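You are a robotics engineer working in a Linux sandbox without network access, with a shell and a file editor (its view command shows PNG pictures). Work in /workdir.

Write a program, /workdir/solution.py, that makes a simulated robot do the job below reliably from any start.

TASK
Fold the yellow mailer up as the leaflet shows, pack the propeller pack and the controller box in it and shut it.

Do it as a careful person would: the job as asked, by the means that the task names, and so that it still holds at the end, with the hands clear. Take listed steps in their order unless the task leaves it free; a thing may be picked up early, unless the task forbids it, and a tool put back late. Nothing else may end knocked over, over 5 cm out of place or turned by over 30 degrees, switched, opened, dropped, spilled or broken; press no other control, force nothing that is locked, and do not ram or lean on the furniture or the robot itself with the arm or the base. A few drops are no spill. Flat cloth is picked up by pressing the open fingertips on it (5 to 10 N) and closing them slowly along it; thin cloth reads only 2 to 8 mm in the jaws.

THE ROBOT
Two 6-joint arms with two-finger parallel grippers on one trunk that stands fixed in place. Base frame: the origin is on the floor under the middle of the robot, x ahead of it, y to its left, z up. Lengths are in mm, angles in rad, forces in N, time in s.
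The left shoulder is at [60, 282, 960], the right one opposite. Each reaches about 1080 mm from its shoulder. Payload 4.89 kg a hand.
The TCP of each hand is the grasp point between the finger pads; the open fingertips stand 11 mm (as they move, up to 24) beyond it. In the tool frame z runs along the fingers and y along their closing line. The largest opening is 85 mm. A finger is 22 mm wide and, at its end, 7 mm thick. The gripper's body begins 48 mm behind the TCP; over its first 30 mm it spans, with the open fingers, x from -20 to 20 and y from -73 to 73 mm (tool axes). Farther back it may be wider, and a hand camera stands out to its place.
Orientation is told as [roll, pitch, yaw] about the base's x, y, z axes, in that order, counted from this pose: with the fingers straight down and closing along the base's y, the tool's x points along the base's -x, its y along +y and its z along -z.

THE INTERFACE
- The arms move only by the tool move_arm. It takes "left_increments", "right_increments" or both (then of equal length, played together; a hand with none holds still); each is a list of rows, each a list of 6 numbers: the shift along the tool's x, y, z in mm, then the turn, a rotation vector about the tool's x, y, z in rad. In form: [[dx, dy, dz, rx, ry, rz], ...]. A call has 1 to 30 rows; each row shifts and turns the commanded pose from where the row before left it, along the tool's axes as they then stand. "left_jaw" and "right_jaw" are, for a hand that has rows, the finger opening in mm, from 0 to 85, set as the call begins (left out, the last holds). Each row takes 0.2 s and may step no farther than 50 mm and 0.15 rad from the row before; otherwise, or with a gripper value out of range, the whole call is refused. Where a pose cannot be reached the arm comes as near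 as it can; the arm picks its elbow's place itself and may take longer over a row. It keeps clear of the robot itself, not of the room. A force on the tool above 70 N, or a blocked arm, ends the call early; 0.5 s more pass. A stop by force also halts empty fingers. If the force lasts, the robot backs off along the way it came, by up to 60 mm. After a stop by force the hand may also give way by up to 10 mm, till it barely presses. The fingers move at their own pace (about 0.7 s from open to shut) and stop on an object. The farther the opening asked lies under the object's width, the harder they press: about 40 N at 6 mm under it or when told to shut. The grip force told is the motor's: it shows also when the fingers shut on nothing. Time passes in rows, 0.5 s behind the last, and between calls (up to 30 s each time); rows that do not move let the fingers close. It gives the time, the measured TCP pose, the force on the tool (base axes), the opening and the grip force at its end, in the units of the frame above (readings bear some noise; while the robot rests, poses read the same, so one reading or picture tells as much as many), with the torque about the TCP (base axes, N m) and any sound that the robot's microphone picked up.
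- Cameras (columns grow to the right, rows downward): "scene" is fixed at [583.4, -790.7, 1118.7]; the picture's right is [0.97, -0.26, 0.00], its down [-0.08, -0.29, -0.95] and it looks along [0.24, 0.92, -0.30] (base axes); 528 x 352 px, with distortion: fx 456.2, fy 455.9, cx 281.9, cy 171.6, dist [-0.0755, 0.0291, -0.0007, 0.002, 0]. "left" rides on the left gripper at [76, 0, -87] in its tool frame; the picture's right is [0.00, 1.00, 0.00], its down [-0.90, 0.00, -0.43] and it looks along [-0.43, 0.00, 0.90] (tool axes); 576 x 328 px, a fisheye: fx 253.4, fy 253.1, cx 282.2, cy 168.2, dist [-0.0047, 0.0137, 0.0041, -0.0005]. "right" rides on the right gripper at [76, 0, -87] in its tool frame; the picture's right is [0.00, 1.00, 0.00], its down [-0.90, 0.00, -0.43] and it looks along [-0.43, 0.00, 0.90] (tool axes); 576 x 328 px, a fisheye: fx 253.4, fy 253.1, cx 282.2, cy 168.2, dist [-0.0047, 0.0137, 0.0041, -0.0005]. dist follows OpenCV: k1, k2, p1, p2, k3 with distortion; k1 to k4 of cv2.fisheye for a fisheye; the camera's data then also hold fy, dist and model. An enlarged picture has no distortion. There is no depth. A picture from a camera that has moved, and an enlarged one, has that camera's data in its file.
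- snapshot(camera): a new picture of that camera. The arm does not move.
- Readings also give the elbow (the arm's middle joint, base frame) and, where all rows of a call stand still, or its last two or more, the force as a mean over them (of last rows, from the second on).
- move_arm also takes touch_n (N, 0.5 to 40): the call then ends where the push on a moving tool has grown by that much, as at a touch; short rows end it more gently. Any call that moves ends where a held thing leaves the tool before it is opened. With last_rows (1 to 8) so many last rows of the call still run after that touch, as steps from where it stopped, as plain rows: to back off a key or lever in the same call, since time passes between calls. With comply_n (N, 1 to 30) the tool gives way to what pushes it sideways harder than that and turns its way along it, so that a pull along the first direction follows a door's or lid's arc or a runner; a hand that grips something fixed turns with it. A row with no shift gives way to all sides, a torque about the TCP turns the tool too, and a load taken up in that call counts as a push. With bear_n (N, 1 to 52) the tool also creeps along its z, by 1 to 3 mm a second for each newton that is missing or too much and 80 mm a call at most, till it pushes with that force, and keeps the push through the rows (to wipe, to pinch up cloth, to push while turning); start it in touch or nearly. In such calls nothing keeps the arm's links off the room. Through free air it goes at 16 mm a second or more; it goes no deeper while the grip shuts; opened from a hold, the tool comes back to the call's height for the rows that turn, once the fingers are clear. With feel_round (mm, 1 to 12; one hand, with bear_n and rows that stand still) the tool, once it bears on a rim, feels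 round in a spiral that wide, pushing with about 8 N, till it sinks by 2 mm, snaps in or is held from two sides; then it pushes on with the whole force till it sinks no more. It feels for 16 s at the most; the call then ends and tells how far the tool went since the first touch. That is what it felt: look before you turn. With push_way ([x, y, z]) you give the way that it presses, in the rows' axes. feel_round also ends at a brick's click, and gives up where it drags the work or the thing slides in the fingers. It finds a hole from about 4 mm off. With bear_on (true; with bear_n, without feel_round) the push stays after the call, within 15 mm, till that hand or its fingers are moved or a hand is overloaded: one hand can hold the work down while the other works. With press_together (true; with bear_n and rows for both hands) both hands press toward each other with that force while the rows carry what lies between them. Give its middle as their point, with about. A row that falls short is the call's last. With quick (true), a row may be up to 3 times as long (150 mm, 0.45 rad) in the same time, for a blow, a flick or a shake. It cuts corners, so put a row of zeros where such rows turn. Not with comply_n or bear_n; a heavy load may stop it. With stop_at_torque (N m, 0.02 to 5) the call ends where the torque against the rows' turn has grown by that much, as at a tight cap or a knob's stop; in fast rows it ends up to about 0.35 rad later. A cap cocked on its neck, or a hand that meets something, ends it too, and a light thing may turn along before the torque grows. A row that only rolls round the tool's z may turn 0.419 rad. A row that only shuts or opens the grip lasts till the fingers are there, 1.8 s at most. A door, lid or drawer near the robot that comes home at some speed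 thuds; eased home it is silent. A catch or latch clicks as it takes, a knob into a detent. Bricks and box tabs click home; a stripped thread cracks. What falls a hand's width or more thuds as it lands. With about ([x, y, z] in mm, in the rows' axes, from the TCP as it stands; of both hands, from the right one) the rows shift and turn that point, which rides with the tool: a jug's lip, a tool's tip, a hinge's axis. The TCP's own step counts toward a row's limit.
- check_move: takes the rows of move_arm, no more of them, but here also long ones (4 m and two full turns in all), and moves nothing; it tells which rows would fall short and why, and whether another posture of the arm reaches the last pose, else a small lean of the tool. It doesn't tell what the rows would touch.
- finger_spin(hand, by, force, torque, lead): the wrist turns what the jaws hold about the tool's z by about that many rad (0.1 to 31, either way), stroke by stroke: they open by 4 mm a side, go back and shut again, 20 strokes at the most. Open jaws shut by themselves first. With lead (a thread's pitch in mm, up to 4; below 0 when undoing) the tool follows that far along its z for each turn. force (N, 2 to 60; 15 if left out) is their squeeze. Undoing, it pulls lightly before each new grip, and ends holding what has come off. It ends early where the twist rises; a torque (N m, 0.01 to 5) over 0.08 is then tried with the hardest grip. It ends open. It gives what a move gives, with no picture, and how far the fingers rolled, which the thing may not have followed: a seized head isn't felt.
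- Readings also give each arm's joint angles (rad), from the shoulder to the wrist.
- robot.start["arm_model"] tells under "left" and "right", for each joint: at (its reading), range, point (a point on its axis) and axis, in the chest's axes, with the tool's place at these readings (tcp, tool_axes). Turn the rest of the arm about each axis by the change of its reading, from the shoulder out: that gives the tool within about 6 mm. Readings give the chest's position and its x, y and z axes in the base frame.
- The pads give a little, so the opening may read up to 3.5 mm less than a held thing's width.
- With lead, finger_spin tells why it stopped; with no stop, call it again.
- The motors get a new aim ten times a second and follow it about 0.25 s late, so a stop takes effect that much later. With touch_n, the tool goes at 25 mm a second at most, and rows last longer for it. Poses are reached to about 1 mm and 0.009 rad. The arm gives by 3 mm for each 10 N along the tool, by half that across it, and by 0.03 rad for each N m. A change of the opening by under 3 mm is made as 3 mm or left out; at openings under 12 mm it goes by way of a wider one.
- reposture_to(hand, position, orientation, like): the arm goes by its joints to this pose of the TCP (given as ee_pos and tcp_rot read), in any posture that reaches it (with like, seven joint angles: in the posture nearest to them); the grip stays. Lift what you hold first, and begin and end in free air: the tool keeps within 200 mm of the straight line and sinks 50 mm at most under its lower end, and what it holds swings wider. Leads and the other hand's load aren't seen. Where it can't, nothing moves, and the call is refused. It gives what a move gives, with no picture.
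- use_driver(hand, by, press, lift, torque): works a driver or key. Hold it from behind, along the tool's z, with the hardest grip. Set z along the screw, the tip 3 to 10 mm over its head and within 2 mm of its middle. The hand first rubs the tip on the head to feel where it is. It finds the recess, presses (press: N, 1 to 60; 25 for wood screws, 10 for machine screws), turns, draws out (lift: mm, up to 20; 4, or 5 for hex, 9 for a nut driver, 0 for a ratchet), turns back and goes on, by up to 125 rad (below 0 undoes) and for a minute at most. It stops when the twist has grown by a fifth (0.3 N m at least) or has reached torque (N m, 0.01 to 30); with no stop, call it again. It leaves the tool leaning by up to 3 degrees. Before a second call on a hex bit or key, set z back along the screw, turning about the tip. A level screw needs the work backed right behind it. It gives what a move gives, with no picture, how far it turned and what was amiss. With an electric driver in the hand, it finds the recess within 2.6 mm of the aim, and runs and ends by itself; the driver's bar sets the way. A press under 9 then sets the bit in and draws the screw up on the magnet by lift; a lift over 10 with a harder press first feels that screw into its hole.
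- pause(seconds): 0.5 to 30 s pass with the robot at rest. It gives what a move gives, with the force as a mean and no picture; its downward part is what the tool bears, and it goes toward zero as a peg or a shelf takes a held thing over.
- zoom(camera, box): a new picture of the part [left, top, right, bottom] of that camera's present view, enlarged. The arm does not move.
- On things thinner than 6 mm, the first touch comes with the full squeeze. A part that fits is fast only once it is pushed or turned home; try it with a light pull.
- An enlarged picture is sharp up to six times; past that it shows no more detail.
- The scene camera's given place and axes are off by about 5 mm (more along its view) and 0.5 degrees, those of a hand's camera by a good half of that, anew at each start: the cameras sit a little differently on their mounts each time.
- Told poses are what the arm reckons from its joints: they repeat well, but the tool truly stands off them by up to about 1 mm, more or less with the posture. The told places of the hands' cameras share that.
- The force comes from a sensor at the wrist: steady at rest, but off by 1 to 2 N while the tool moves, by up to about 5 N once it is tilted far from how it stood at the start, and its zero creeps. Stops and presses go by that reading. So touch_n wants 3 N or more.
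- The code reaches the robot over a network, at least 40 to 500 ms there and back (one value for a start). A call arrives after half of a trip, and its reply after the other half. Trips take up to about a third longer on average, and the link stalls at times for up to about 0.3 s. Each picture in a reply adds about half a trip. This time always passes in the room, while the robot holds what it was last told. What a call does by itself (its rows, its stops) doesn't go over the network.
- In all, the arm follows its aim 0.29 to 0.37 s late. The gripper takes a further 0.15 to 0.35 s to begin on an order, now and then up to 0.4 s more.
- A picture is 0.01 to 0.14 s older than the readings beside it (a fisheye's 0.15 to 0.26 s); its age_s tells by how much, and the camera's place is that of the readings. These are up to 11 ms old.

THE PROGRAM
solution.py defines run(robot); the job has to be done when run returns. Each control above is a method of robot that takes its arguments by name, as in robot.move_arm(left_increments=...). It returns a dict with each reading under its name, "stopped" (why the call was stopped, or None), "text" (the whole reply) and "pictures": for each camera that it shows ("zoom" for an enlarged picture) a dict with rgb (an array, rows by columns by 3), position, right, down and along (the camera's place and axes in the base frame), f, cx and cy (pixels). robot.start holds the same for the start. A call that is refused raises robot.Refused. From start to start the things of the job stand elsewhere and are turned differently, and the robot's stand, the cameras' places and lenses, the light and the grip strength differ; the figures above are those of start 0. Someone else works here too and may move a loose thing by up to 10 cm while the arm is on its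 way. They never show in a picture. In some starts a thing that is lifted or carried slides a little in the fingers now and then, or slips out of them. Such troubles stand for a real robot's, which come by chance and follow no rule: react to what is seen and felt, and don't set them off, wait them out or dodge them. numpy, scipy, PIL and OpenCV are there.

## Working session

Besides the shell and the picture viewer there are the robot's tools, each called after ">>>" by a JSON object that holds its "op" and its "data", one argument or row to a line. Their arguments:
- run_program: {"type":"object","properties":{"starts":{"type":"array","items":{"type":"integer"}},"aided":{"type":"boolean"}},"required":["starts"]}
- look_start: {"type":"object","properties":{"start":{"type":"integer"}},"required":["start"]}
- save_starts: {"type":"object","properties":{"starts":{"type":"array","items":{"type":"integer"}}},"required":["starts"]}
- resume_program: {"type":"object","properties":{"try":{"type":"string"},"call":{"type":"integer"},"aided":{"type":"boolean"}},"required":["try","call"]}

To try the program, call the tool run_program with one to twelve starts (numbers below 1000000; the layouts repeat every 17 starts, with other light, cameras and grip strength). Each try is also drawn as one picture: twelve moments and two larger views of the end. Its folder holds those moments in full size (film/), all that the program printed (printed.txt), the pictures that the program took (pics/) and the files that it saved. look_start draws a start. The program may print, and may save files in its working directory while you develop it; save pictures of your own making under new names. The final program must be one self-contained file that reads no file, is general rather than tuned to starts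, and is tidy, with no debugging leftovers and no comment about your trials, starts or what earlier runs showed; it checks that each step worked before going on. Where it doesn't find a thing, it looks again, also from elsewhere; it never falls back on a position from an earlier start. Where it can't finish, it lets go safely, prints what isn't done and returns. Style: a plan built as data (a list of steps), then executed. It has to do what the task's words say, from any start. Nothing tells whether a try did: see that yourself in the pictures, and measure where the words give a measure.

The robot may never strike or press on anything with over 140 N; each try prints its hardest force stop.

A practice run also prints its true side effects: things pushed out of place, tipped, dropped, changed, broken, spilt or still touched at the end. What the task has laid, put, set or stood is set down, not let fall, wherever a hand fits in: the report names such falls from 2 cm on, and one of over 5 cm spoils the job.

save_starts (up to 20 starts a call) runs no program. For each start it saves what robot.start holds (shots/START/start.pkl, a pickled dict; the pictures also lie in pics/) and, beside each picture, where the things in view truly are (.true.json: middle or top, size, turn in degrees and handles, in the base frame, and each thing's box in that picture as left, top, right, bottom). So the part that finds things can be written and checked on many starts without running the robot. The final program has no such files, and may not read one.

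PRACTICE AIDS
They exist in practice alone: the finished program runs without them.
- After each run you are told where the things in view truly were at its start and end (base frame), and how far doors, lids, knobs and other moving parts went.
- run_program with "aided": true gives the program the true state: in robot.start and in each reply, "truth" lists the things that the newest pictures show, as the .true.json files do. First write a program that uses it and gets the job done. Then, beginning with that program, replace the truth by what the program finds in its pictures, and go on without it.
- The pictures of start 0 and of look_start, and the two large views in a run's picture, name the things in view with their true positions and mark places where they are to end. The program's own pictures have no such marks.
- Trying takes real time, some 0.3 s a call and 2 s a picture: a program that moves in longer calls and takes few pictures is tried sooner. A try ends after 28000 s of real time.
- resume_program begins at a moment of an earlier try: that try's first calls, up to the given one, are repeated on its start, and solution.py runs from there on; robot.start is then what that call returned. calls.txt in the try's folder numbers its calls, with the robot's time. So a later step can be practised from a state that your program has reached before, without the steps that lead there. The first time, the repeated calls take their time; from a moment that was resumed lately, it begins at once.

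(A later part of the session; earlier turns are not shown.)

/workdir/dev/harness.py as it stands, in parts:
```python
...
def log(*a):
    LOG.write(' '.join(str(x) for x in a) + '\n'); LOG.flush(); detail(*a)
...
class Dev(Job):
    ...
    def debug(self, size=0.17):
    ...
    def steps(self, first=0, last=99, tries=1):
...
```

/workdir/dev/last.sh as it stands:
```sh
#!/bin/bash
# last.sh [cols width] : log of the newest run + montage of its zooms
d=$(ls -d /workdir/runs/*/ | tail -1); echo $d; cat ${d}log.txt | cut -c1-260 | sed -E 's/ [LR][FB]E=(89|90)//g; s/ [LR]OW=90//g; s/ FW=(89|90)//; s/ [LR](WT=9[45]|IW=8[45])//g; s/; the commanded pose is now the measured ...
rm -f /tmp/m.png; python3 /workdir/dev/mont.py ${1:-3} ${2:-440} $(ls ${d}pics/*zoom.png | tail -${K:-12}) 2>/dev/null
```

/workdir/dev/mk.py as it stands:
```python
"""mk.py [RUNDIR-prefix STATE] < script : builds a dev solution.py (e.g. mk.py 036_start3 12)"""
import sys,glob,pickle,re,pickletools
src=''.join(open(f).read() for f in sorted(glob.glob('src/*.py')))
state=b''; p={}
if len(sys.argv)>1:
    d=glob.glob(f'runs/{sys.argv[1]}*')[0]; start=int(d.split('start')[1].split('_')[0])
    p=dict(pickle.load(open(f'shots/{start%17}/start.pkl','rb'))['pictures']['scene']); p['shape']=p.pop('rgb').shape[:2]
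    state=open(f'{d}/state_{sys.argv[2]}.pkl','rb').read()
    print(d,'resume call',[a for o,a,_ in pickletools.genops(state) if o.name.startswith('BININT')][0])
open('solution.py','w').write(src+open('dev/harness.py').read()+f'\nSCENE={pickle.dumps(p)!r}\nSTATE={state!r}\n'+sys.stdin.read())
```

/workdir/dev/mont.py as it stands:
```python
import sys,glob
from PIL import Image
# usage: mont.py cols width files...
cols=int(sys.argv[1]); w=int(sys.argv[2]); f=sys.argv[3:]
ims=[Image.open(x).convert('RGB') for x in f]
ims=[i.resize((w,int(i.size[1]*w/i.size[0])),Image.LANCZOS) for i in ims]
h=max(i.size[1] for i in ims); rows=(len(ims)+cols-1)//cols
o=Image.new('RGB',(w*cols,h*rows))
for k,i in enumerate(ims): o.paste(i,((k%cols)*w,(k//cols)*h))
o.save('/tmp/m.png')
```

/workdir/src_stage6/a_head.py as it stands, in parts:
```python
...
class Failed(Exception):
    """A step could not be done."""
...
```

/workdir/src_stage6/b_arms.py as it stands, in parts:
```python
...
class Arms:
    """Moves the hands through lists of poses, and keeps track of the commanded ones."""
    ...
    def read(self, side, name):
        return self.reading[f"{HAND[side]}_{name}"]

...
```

>>> {"op": "resume_program", "data": {
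  "try": "056_start42",
  "call": 36,
  "aided": true
}}

```text
start 42: the program ran to its end; ended at 125 s after 48 calls; force stops 0; side effects: mailer is still touched; mailer flap is still touched; picture: runs/061_start42/film.png
truly, at the start (base frame, mm): yellow mailer middle [721.0, 57.0, 751.0], turned -77.0 degrees; propeller pack middle [772.0, 348.0, 758.0], turned -11.0 degrees; yellow mailer inside top [725.0, 58.0, 753.0], turned -77.0 degrees; controller box middle [910.0, -124.0, 759.0], turned -168.0 degrees; yellow mailer left inner wall middle [678.0, 241.0, 751.0], turned to -0.0 degrees (shut 90.0, open 0.0); yellow mailer left wall top middle [686.0, 208.0, 751.0], turned to -0.0 degrees (shut 90.0, open 0.0); yellow mailer left front ear middle [617.0, 143.0, 751.0], turned to -0.0 degrees (shut 90.0, open 0.0); yellow mailer left outer wall middle [694.0, 174.0, 751.0], turned to -0.0 degrees (shut 90.0, open 0.0); yellow mailer right front ear middle [666.0, -66.0, 751.0], turned to -0.0 degrees (shut 90.0, open 0.0); yellow mailer right inner wall middle [764.0, -127.0, 751.0], turned to -0.0 degrees (shut 90.0, open 0.0); yellow mailer right wall top middle [756.0, -94.0, 751.0], turned to -0.0 degrees (shut 90.0, open 0.0); yellow mailer right outer wall middle [748.0, -60.0, 751.0], turned to -0.0 degrees (shut 90.0, open 0.0); yellow mailer front wall middle [640.0, 38.0, 751.0], turned to 0.0 degrees (shut 90.0, open 0.0); yellow mailer left back ear middle [776.0, 180.0, 751.0], turned to 0.0 degrees (shut 90.0, open 0.0); red plug middle [651.0, -403.0, 757.0], turned 0.0 degrees; yellow mailer right back ear middle [825.0, -29.0, 751.0], turned to 0.0 degrees (shut 90.0, open 0.0)
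truly, at the end (base frame, mm): yellow mailer middle [667.0, -11.0, 751.0], turned -93.0 degrees; propeller pack middle [772.0, 348.0, 758.0], turned -11.0 degrees; yellow mailer inside top [671.0, -11.0, 753.0], turned -93.0 degrees; controller box middle [800.0, -380.0, 759.0], turned -180.0 degrees; yellow mailer front wall middle [584.0, -7.0, 752.0], turned to 1.0 degrees (shut 90.0, open 0.0); yellow mailer tuck flap middle [848.0, -19.0, 890.0], turned to 2.1 degrees (shut 90.0, open 0.0); yellow mailer left lid wing middle [803.0, 83.0, 830.0], turned to -1.1 degrees (shut 90.0, open 0.0); yellow mailer back wall middle [742.0, -15.0, 772.0], turned to 39.9 degrees (shut 90.0, open 0.0); yellow mailer lid middle [799.0, -17.0, 830.0], turned to 9.8 degrees (shut 90.0, open 0.0); yellow mailer left front ear middle [590.0, 100.0, 752.0], turned to 0.0 degrees (shut 90.0, open 0.0); yellow mailer right front ear middle [580.0, -115.0, 752.0], turned to 0.5 degrees (shut 90.0, open 0.0); yellow mailer left outer wall middle [672.0, 109.0, 752.0], turned to 0.6 degrees (shut 90.0, open 0.0); yellow mailer right outer wall middle [661.0, -131.0, 752.0], turned to 0.7 degrees (shut 90.0, open 0.0); yellow mailer left back ear middle [746.0, 93.0, 771.0], turned to -0.0 degrees (shut 90.0, open 0.0); yellow mailer right back ear middle [736.0, -122.0, 771.0], turned to -0.0 degrees (shut 90.0, open 0.0); yellow mailer left wall top middle [674.0, 144.0, 752.0], turned to 0.0 degrees (shut 90.0, open 0.0)
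truly, parts that move: yellow mailer left inner wall turns from 90 (shut) to 0 (open) degrees: -0 at the start, -0 to -0 on the way, 0 at the end; yellow mailer left wall top turns from 90 (shut) to 0 (open) degrees: -0 at the start, -0 to -0 on the way, 0 at the end; yellow mailer left front ear turns from 90 (shut) to 0 (open) degrees: -0 at the start, -0 to -0 on the way, 0 at the end; yellow mailer left outer wall turns from 90 (shut) to 0 (open) degrees: -0 at the start, -0 to 0.6 on the way, 0.6 at the end; yellow mailer right front ear turns from 90 (shut) to 0 (open) degrees: -0 at the start, -0 to 0.6 on the way, 0.5 at the end; yellow mailer right inner wall turns from 90 (shut) to 0 (open) degrees: -0 at the start, -0 to -0 on the way, 0 at the end; yellow mailer right wall top turns from 90 (shut) to 0 (open) degrees: -0 at the start, -0 to -0 on the way, 0 at the end; yellow mailer right outer wall turns from 90 (shut) to 0 (open) degrees: -0 at the start, -0 to 0.7 on the way, 0.7 at the end
```

```bash
cd /workdir && dev/last.sh 2 500 | cut -c1-100
```

```text
/workdir/runs/061_start42/
[8] @36 back_wall
BW=8.3 LID=6.2 TF=0.7
BW=9.4 LID=6.9 TF=0.7 [1.6, 2.8, -2.1]
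BW=10.7 LID=7.7 TF=0.7 [2.5, 1.2, -2.1]
BW=11.8 LID=8.3 TF=0.9 [1.1, 1.1, -2.7]
BW=12.8 LID=9.4 TF=1.2 [2.5, 1.4, -2.4]
BW=13.9 LID=10.1 TF=1.4 [2.5, 1.2, -2.3]
BW=15.2 LID=10.8 TF=1.6 [1.6, 2.3, -2.9]
BW=17.0 LID=10.9 TF=1.7 [1.9, 1.6, -2.8]
BW=18.6 LID=10.9 TF=1.8 [1.5, 1.9, -3.7]
BW=20.3 LID=11.1 TF=1.9 [2.9, 1.4, -2.4]
BW=22.0 LID=11.1 TF=1.9 [1.6, 1.9, -2.7]
BW=23.8 LID=11.0 TF=1.9 [1.5, 2.0, -3.0]
BW=25.4 LID=11.0 TF=2.1 [2.9, 1.8, -2.2]
BW=27.1 LID=11.0 TF=2.1 [2.3, 1.9, -2.8]
BW=29.2 LID=10.8 TF=2.1 [3.0, 0.8, -2.2]
BW=30.7 LID=10.6 TF=2.1 [1.5, 1.9, -2.5]
BW=32.7 LID=10.4 TF=2.1 [2.3, 1.9, -2.3]
BW=34.5 LID=10.2 TF=2.1 [2.4, 3.2, -2.3]
BW=36.4 LID=10.1 TF=2.1 [2.3, 1.8, -2.3]
BW=37.9 LID=10.0 TF=2.1 [1.9, 1.7, -2.6]
BW=39.9 LID=9.8 TF=2.1 [2.2, 1.8, -2.5]
  TROUBLE stop
    dbg BW=40 LID=10 box [667.0, -11.0] -93.0 tilt 0 err [ 0.6 -0.8  0.8] [array([-51.1, 201.2, 120.
FAILED stop
```

```bash
cd /workdir && cat >> dev/harness.py <<'E'
def skip_calls(job, n):
    """The next n robot calls were already replayed by the resume."""
    real = job.robot; left = [n]
    class S:
        def __getattr__(s, name):
            if left[0] <= 0: return getattr(real, name)
            def f(**k): left[0] -= 1; real.n += 1; return dict(real.start, stopped=None, text='')
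            return f
    job.arms.robot = S()
E
python3 dev/mk.py 056_start42 8 <<'E'
def script(j):
    go=Arms.go; skip_calls(j,6)
    def g(s,side,*way,**k):
        if side==-1 and len(way)>25:
            go(s,side,*way[:30],**k); j.debug(0.2); log('      F',j.arms.read(-1,'force'),j.arms.read(1,'force'))
            raise Failed('stop')
        return go(s,side,*way,**k)
    Arms.go=g
    j.steps(8,8)
E
sed -n 36,46p runs/056_start42/calls.txt | tr '\n' ';'; echo; tail -9 runs/060_start42/calls.txt | tr '\n' ';'; grep -E "#(3[6-9]|4[0-4]) " runs/056_start42/detail.txt | cut -c1-120;  grep -E "#(3[6-9]|4[0-4]) " runs/060_start42/detail.txt | cut -c1-120
```

```text
runs/056_start42 resume call 36
36 74.3 s snapshot;37 82.9 s move_arm;38 85.7 s move_arm;39 90.2 s move_arm;40 92.7 s move_arm;41 94.9 s move_arm;42 97.2 s move_arm;43 104.1 s move_arm;44 105.4 s move_arm;45 116.2 s pause;46 122.8 s move_arm;
37 77.3 s move_arm;38 80.3 s move_arm;39 85.6 s move_arm;40 88.1 s move_arm;41 90.2 s move_arm;42 92.5 s move_arm;43 97.6 s move_arm;44 97.9 s zoom;45 98.3 s zoom;  #37 82.9 hover:519 R FL [0.1, -0.2, -0.5] w0.0 FR [0.1, -0.1, 0.2] w0.0
  #38 85.7 back_wall:761 R FL [0.3, -0.2, -0.8] w0.0 FR [0.6, -0.4, 2.9] w0.0
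  #39 90.2 back_wall:763 L FL [3.5, 1.9, -1.0] w0.0 FR [-1.7, -0.3, 1.6] w0.0
  #40 92.7 back_wall:764 R FL [1.3, 1.2, -1.5] w0.0 FR [0.4, -0.2, -0.5] w0.0
  #41 94.9 hover:519 R FL [1.2, 1.2, -1.5] w0.0 FR [0.4, -0.3, 0.8] w85.3
  #42 97.2 press:529 R FL [1.8, 1.4, -2.0] w0.0 FR [-4.2, -5.3, 29.5] w85.5
  #43 104.1 back_wall:769 L FL [2.1, 6.0, 11.7] w0.0 FR [1.8, -7.1, 26.2] w86.4
  #44 105.4 back_wall:769 L FL [2.2, 5.1, 17.9] w0.0 FR [2.4, -7.1, 25.2] w86.4
  #37 77.3 g:1210 R FL [0.5, 0.2, 0.0] w0.0 FR [0.3, 0.0, 0.2] w0.0
  #38 80.3 g:1210 R FL [0.3, 0.2, -0.6] w0.0 FR [0.6, -0.1, 3.1] w0.0
  #39 85.6 g:1210 L FL [1.4, 0.3, -1.4] w0.0 FR [0.1, -0.5, 2.7] w0.0
  #40 88.1 g:1210 R FL [1.3, 0.6, -1.3] w0.0 FR [0.4, -0.4, -0.5] w0.0
  #41 90.2 g:1210 R FL [1.2, 1.0, -2.0] w0.0 FR [-0.1, -1.0, 3.3] w85.3
  #42 92.5 g:1210 R FL [1.8, 2.2, -1.8] w0.0 FR [0.3, -2.6, 28.4] w85.5
  #43 97.6 g:1208 L FL [2.0, 2.8, 1.9] w0.0 FR [-0.2, -2.2, 28.0] w85.5
```

>>> {"op": "resume_program", "data": {
  "try": "056_start42",
  "call": 42,
  "aided": true
}}

```text
start 42: the program ran to its end; ended at 105 s after 3 calls; force stops 0; side effects: mailer is still touched; mailer front is still touched; mailer flap is still touched; mailer lid is still touched; picture: runs/062_start42/film.png
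truly, at the start (base frame, mm): yellow mailer middle [721.0, 57.0, 751.0], turned -77.0 degrees; propeller pack middle [772.0, 348.0, 758.0], turned -11.0 degrees; yellow mailer inside top [725.0, 58.0, 753.0], turned -77.0 degrees; controller box middle [910.0, -124.0, 759.0], turned -168.0 degrees; yellow mailer left inner wall middle [678.0, 241.0, 751.0], turned to -0.0 degrees (shut 90.0, open 0.0); yellow mailer left wall top middle [686.0, 208.0, 751.0], turned to -0.0 degrees (shut 90.0, open 0.0); yellow mailer left front ear middle [617.0, 143.0, 751.0], turned to -0.0 degrees (shut 90.0, open 0.0); yellow mailer left outer wall middle [694.0, 174.0, 751.0], turned to -0.0 degrees (shut 90.0, open 0.0); yellow mailer right front ear middle [666.0, -66.0, 751.0], turned to -0.0 degrees (shut 90.0, open 0.0); yellow mailer right inner wall middle [764.0, -127.0, 751.0], turned to -0.0 degrees (shut 90.0, open 0.0); yellow mailer right wall top middle [756.0, -94.0, 751.0], turned to -0.0 degrees (shut 90.0, open 0.0); yellow mailer right outer wall middle [748.0, -60.0, 751.0], turned to -0.0 degrees (shut 90.0, open 0.0); yellow mailer front wall middle [640.0, 38.0, 751.0], turned to 0.0 degrees (shut 90.0, open 0.0); yellow mailer left back ear middle [776.0, 180.0, 751.0], turned to 0.0 degrees (shut 90.0, open 0.0); red plug middle [651.0, -403.0, 757.0], turned 0.0 degrees; yellow mailer right back ear middle [825.0, -29.0, 751.0], turned to 0.0 degrees (shut 90.0, open 0.0)
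truly, at the end (base frame, mm): yellow mailer middle [667.0, -31.0, 751.0], turned -107.0 degrees; propeller pack middle [772.0, 348.0, 758.0], turned -11.0 degrees; yellow mailer inside top [671.0, -32.0, 753.0], turned -107.0 degrees; controller box middle [800.0, -380.0, 759.0], turned -180.0 degrees; yellow mailer tuck flap middle [645.0, -24.0, 796.0], turned to -90.6 degrees (shut 90.0, open 0.0); yellow mailer front wall middle [587.0, -7.0, 752.0], turned to 0.7 degrees (shut 90.0, open 0.0); yellow mailer left lid wing middle [726.0, 56.0, 792.0], turned to -7.7 degrees (shut 90.0, open 0.0); yellow mailer lid middle [698.0, -40.0, 789.0], turned to 138.6 degrees (shut 90.0, open 0.0); yellow mailer back wall middle [729.0, -49.0, 780.0], turned to 63.7 degrees (shut 90.0, open 0.0); yellow mailer left back ear middle [759.0, 54.0, 778.0], turned to 0.0 degrees (shut 90.0, open 0.0); yellow mailer left outer wall middle [701.0, 84.0, 752.0], turned to 0.0 degrees (shut 90.0, open 0.0); yellow mailer left front ear middle [619.0, 96.0, 752.0], turned to 0.3 degrees (shut 90.0, open 0.0); yellow mailer left wall top middle [711.0, 118.0, 752.0], turned to 0.0 degrees (shut 90.0, open 0.0); yellow mailer right front ear middle [558.0, -111.0, 752.0], turned to 0.1 degrees (shut 90.0, open 0.0); yellow mailer right lid wing middle [670.0, -136.0, 790.0], turned to -3.6 degrees (shut 90.0, open 0.0); yellow mailer right outer wall middle [632.0, -146.0, 752.0], turned to 0.1 degrees (shut 90.0, open 0.0)
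truly, parts that move: yellow mailer left inner wall turns from 90 (shut) to 0 (open) degrees: -0 at the start, -0 to -0 on the way, 0 at the end; yellow mailer left wall top turns from 90 (shut) to 0 (open) degrees: -0 at the start, -0 to -0 on the way, 0 at the end; yellow mailer left front ear turns from 90 (shut) to 0 (open) degrees: -0 at the start, -0 to 0.3 on the way, 0.3 at the end; yellow mailer left outer wall turns from 90 (shut) to 0 (open) degrees: -0 at the start, -0.1 to -0 on the way, 0 at the end; yellow mailer right front ear turns from 90 (shut) to 0 (open) degrees: -0 at the start, -0 to 0.1 on the way, 0.1 at the end; yellow mailer right inner wall turns from 90 (shut) to 0 (open) degrees: -0 at the start, -0 to -0 on the way, 0 at the end; yellow mailer right wall top turns from 90 (shut) to 0 (open) degrees: -0 at the start, -0 to -0 on the way, 0 at the end; yellow mailer right outer wall turns from 90 (shut) to 0 (open) degrees: -0 at the start, -0 to 0.2 on the way, 0.1 at the end
```

```bash
cd /workdir && dev/last.sh 2 500 | cut -c1-160
```

```text
/workdir/runs/062_start42/
[8] @36 back_wall
    dbg BW=64 LID=138 LW=-7 RW=-3 TF=-90 box [667.0, -31.0] -107.0 tilt 0 err [ 0.6 19.2 14.8] [array([-20.2,  10.2,  32.9]), array([  0.5, -27.2,   7.1])]
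      F [2.6, 5.4, 12.4] [1.0, -7.1, 26.0]
  TROUBLE stop
    dbg BW=64 LID=139 LW=-8 RW=-3 TF=-90 box [667.0, -31.0] -107.0 tilt 0 err [ 0.6 19.2 14.8] [array([-20.2,  10.2,  32.9]), array([  0.5, -27.2,   7.1])]
FAILED stop
```

```bash
cd /workdir; python3 dev/mk.py 056_start42 8 <<'E'
def script(j):
    go=Arms.go; skip_calls(j,2)
    def g(s,side,*way,**k):
        if side==-1 and len(way)==3:
            j.debug(0.2); log({n[14:]:(np.round(t['centre']),t.get('now')) for n,t in j.robot.T.items() if any(w in n for w in('flap','lid','back wall','front wall'))}, j.robot.T['yellow mailer']['tilt'])
            go(s,side,*way[:2],**k); j.debug(0.2)
            go(s,side,way[2],**k); j.debug(0.2)
            raise Failed('stop')
        return go(s,side,*way,**k)
    Arms.go=g
    j.steps(8,8)
E
```

```text
runs/056_start42 resume call 36
```

>>> {"op": "resume_program", "data": {
  "try": "056_start42",
  "call": 38,
  "aided": true
}}

```text
start 42: the program ran to its end; ended at 93 s after 6 calls; force stops 0; side effects: mailer front is still touched; mailer left dust is still touched; picture: runs/063_start42/film.png
truly, at the start (base frame, mm): yellow mailer middle [721.0, 57.0, 751.0], turned -77.0 degrees; propeller pack middle [772.0, 348.0, 758.0], turned -11.0 degrees; yellow mailer inside top [725.0, 58.0, 753.0], turned -77.0 degrees; controller box middle [910.0, -124.0, 759.0], turned -168.0 degrees; yellow mailer left inner wall middle [678.0, 241.0, 751.0], turned to -0.0 degrees (shut 90.0, open 0.0); yellow mailer left wall top middle [686.0, 208.0, 751.0], turned to -0.0 degrees (shut 90.0, open 0.0); yellow mailer left front ear middle [617.0, 143.0, 751.0], turned to -0.0 degrees (shut 90.0, open 0.0); yellow mailer left outer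 wall middle [694.0, 174.0, 751.0], turned to -0.0 degrees (shut 90.0, open 0.0); yellow mailer right front ear middle [666.0, -66.0, 751.0], turned to -0.0 degrees (shut 90.0, open 0.0); yellow mailer right inner wall middle [764.0, -127.0, 751.0], turned to -0.0 degrees (shut 90.0, open 0.0); yellow mailer right wall top middle [756.0, -94.0, 751.0], turned to -0.0 degrees (shut 90.0, open 0.0); yellow mailer right outer wall middle [748.0, -60.0, 751.0], turned to -0.0 degrees (shut 90.0, open 0.0); yellow mailer front wall middle [640.0, 38.0, 751.0], turned to 0.0 degrees (shut 90.0, open 0.0); yellow mailer left back ear middle [776.0, 180.0, 751.0], turned to 0.0 degrees (shut 90.0, open 0.0); red plug middle [651.0, -403.0, 757.0], turned 0.0 degrees; yellow mailer right back ear middle [825.0, -29.0, 751.0], turned to 0.0 degrees (shut 90.0, open 0.0)
truly, at the end (base frame, mm): yellow mailer middle [659.0, -17.0, 768.0], turned -95.0 degrees; propeller pack middle [772.0, 348.0, 758.0], turned -11.0 degrees; yellow mailer inside top [662.0, -18.0, 771.0], turned -95.0 degrees; controller box middle [800.0, -380.0, 759.0], turned -180.0 degrees; yellow mailer front wall middle [580.0, -10.0, 746.0], turned to -3.9 degrees (shut 90.0, open 0.0); yellow mailer right front ear middle [572.0, -118.0, 743.0], turned to 0.1 degrees (shut 90.0, open 0.0); yellow mailer left lid wing middle [826.0, 68.0, 809.0], turned to -0.5 degrees (shut 90.0, open 0.0); yellow mailer tuck flap middle [894.0, -38.0, 823.0], turned to -0.0 degrees (shut 90.0, open 0.0); yellow mailer lid middle [818.0, -32.0, 806.0], turned to -0.3 degrees (shut 90.0, open 0.0); yellow mailer right outer wall middle [649.0, -137.0, 765.0], turned to 0.1 degrees (shut 90.0, open 0.0); yellow mailer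 left front ear middle [590.0, 97.0, 749.0], turned to 0.0 degrees (shut 90.0, open 0.0); yellow mailer right wall top middle [646.0, -172.0, 764.0], turned to 0.0 degrees (shut 90.0, open 0.0); yellow mailer left back ear middle [747.0, 83.0, 791.0], turned to 0.0 degrees (shut 90.0, open 0.0); yellow mailer back wall middle [739.0, -25.0, 788.0], turned to -1.5 degrees (shut 90.0, open 0.0); yellow mailer left outer wall middle [669.0, 102.0, 772.0], turned to -0.3 degrees (shut 90.0, open 0.0); yellow mailer right inner wall middle [643.0, -206.0, 764.0], turned to 0.0 degrees (shut 90.0, open 0.0)
truly, parts that move: yellow mailer left inner wall turns from 90 (shut) to 0 (open) degrees: -0 at the start, -0 to -0 on the way, 0 at the end; yellow mailer left wall top turns from 90 (shut) to 0 (open) degrees: -0 at the start, -0 to -0 on the way, 0 at the end; yellow mailer left front ear turns from 90 (shut) to 0 (open) degrees: -0 at the start, -0 to -0 on the way, 0 at the end; yellow mailer left outer wall turns from 90 (shut) to 0 (open) degrees: -0 at the start, -0.3 to -0 on the way, -0.3 at the end; yellow mailer right front ear turns from 90 (shut) to 0 (open) degrees: -0 at the start, -0 to 0.1 on the way, 0.1 at the end; yellow mailer right inner wall turns from 90 (shut) to 0 (open) degrees: -0 at the start, -0 to -0 on the way, 0 at the end; yellow mailer right wall top turns from 90 (shut) to 0 (open) degrees: -0 at the start, -0 to -0 on the way, 0 at the end; yellow mailer right outer wall turns from 90 (shut) to 0 (open) degrees: -0 at the start, -0 to 0.1 on the way, 0.1 at the end
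```

```bash
cd /workdir && K=4 dev/last.sh 2 600 | cut -c1-400; grep "found\|err" runs/056_start42/log.txt | sed -n 7,12p
```

```text
/workdir/runs/063_start42/
[8] @36 back_wall
    dbg FW=-3 box [666.0, -11.0] -92.0 tilt 14 err [ 1.6 -0.8 -0.2] [array([-181.9,    5.2,  300.1]), array([  29.1, -100.1,   -4.8])]
{'front wall': (array([586.,  -7., 748.]), -2.6), 'back wall': (array([746., -14., 789.]), -0.1)} 14
    dbg FW=-3 box [666.0, -11.0] -92.0 tilt 14 err [ 1.6 -0.8 -0.2] [array([-123.3,  242.2,   17.5]), array([  29.1, -100.2,   -4.7])]
    dbg FW=-4 box [659.0, -17.0] -95.0 tilt 15 err [8.6 5.2 2.8] [array([-53.4, 242.1,  16.3]), array([  29.6, -100.8,   -5.4])]
  TROUBLE stop
    dbg FW=-4 box [659.0, -17.0] -95.0 tilt 15 err [8.6 5.2 2.8] [array([-53.4, 242.1,  16.3]), array([  29.6, -100.8,   -5.4])]
FAILED stop
    found blank [667.3 -11.8] 268 err [-0.7 -0.8 -0.3] 6 views
    found edge 599.2
    found controller box [ 800.8 -380.4] 180 err [ 0.8 -0.4 -0.3] 6 views
    found propeller pack [771.9 347. ] 350 err [-0.1 -1.   0.5] 6 views
    #51 saw BW=142 LID=-86 | BW=31 LID=86 TF=-53 box [666.0, -29.0] -107.0 tilt 0 err [-0.1 -0.3  0.7]
    dbg BW=31 LID=86 TF=-53 box [666.0, -29.0] -107.0 tilt 0 err [-0.1 -0.3  0.7] [array([-121.6,  -80.4,  270.3]), array([-10.9, -31.3,  11.8])]
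```

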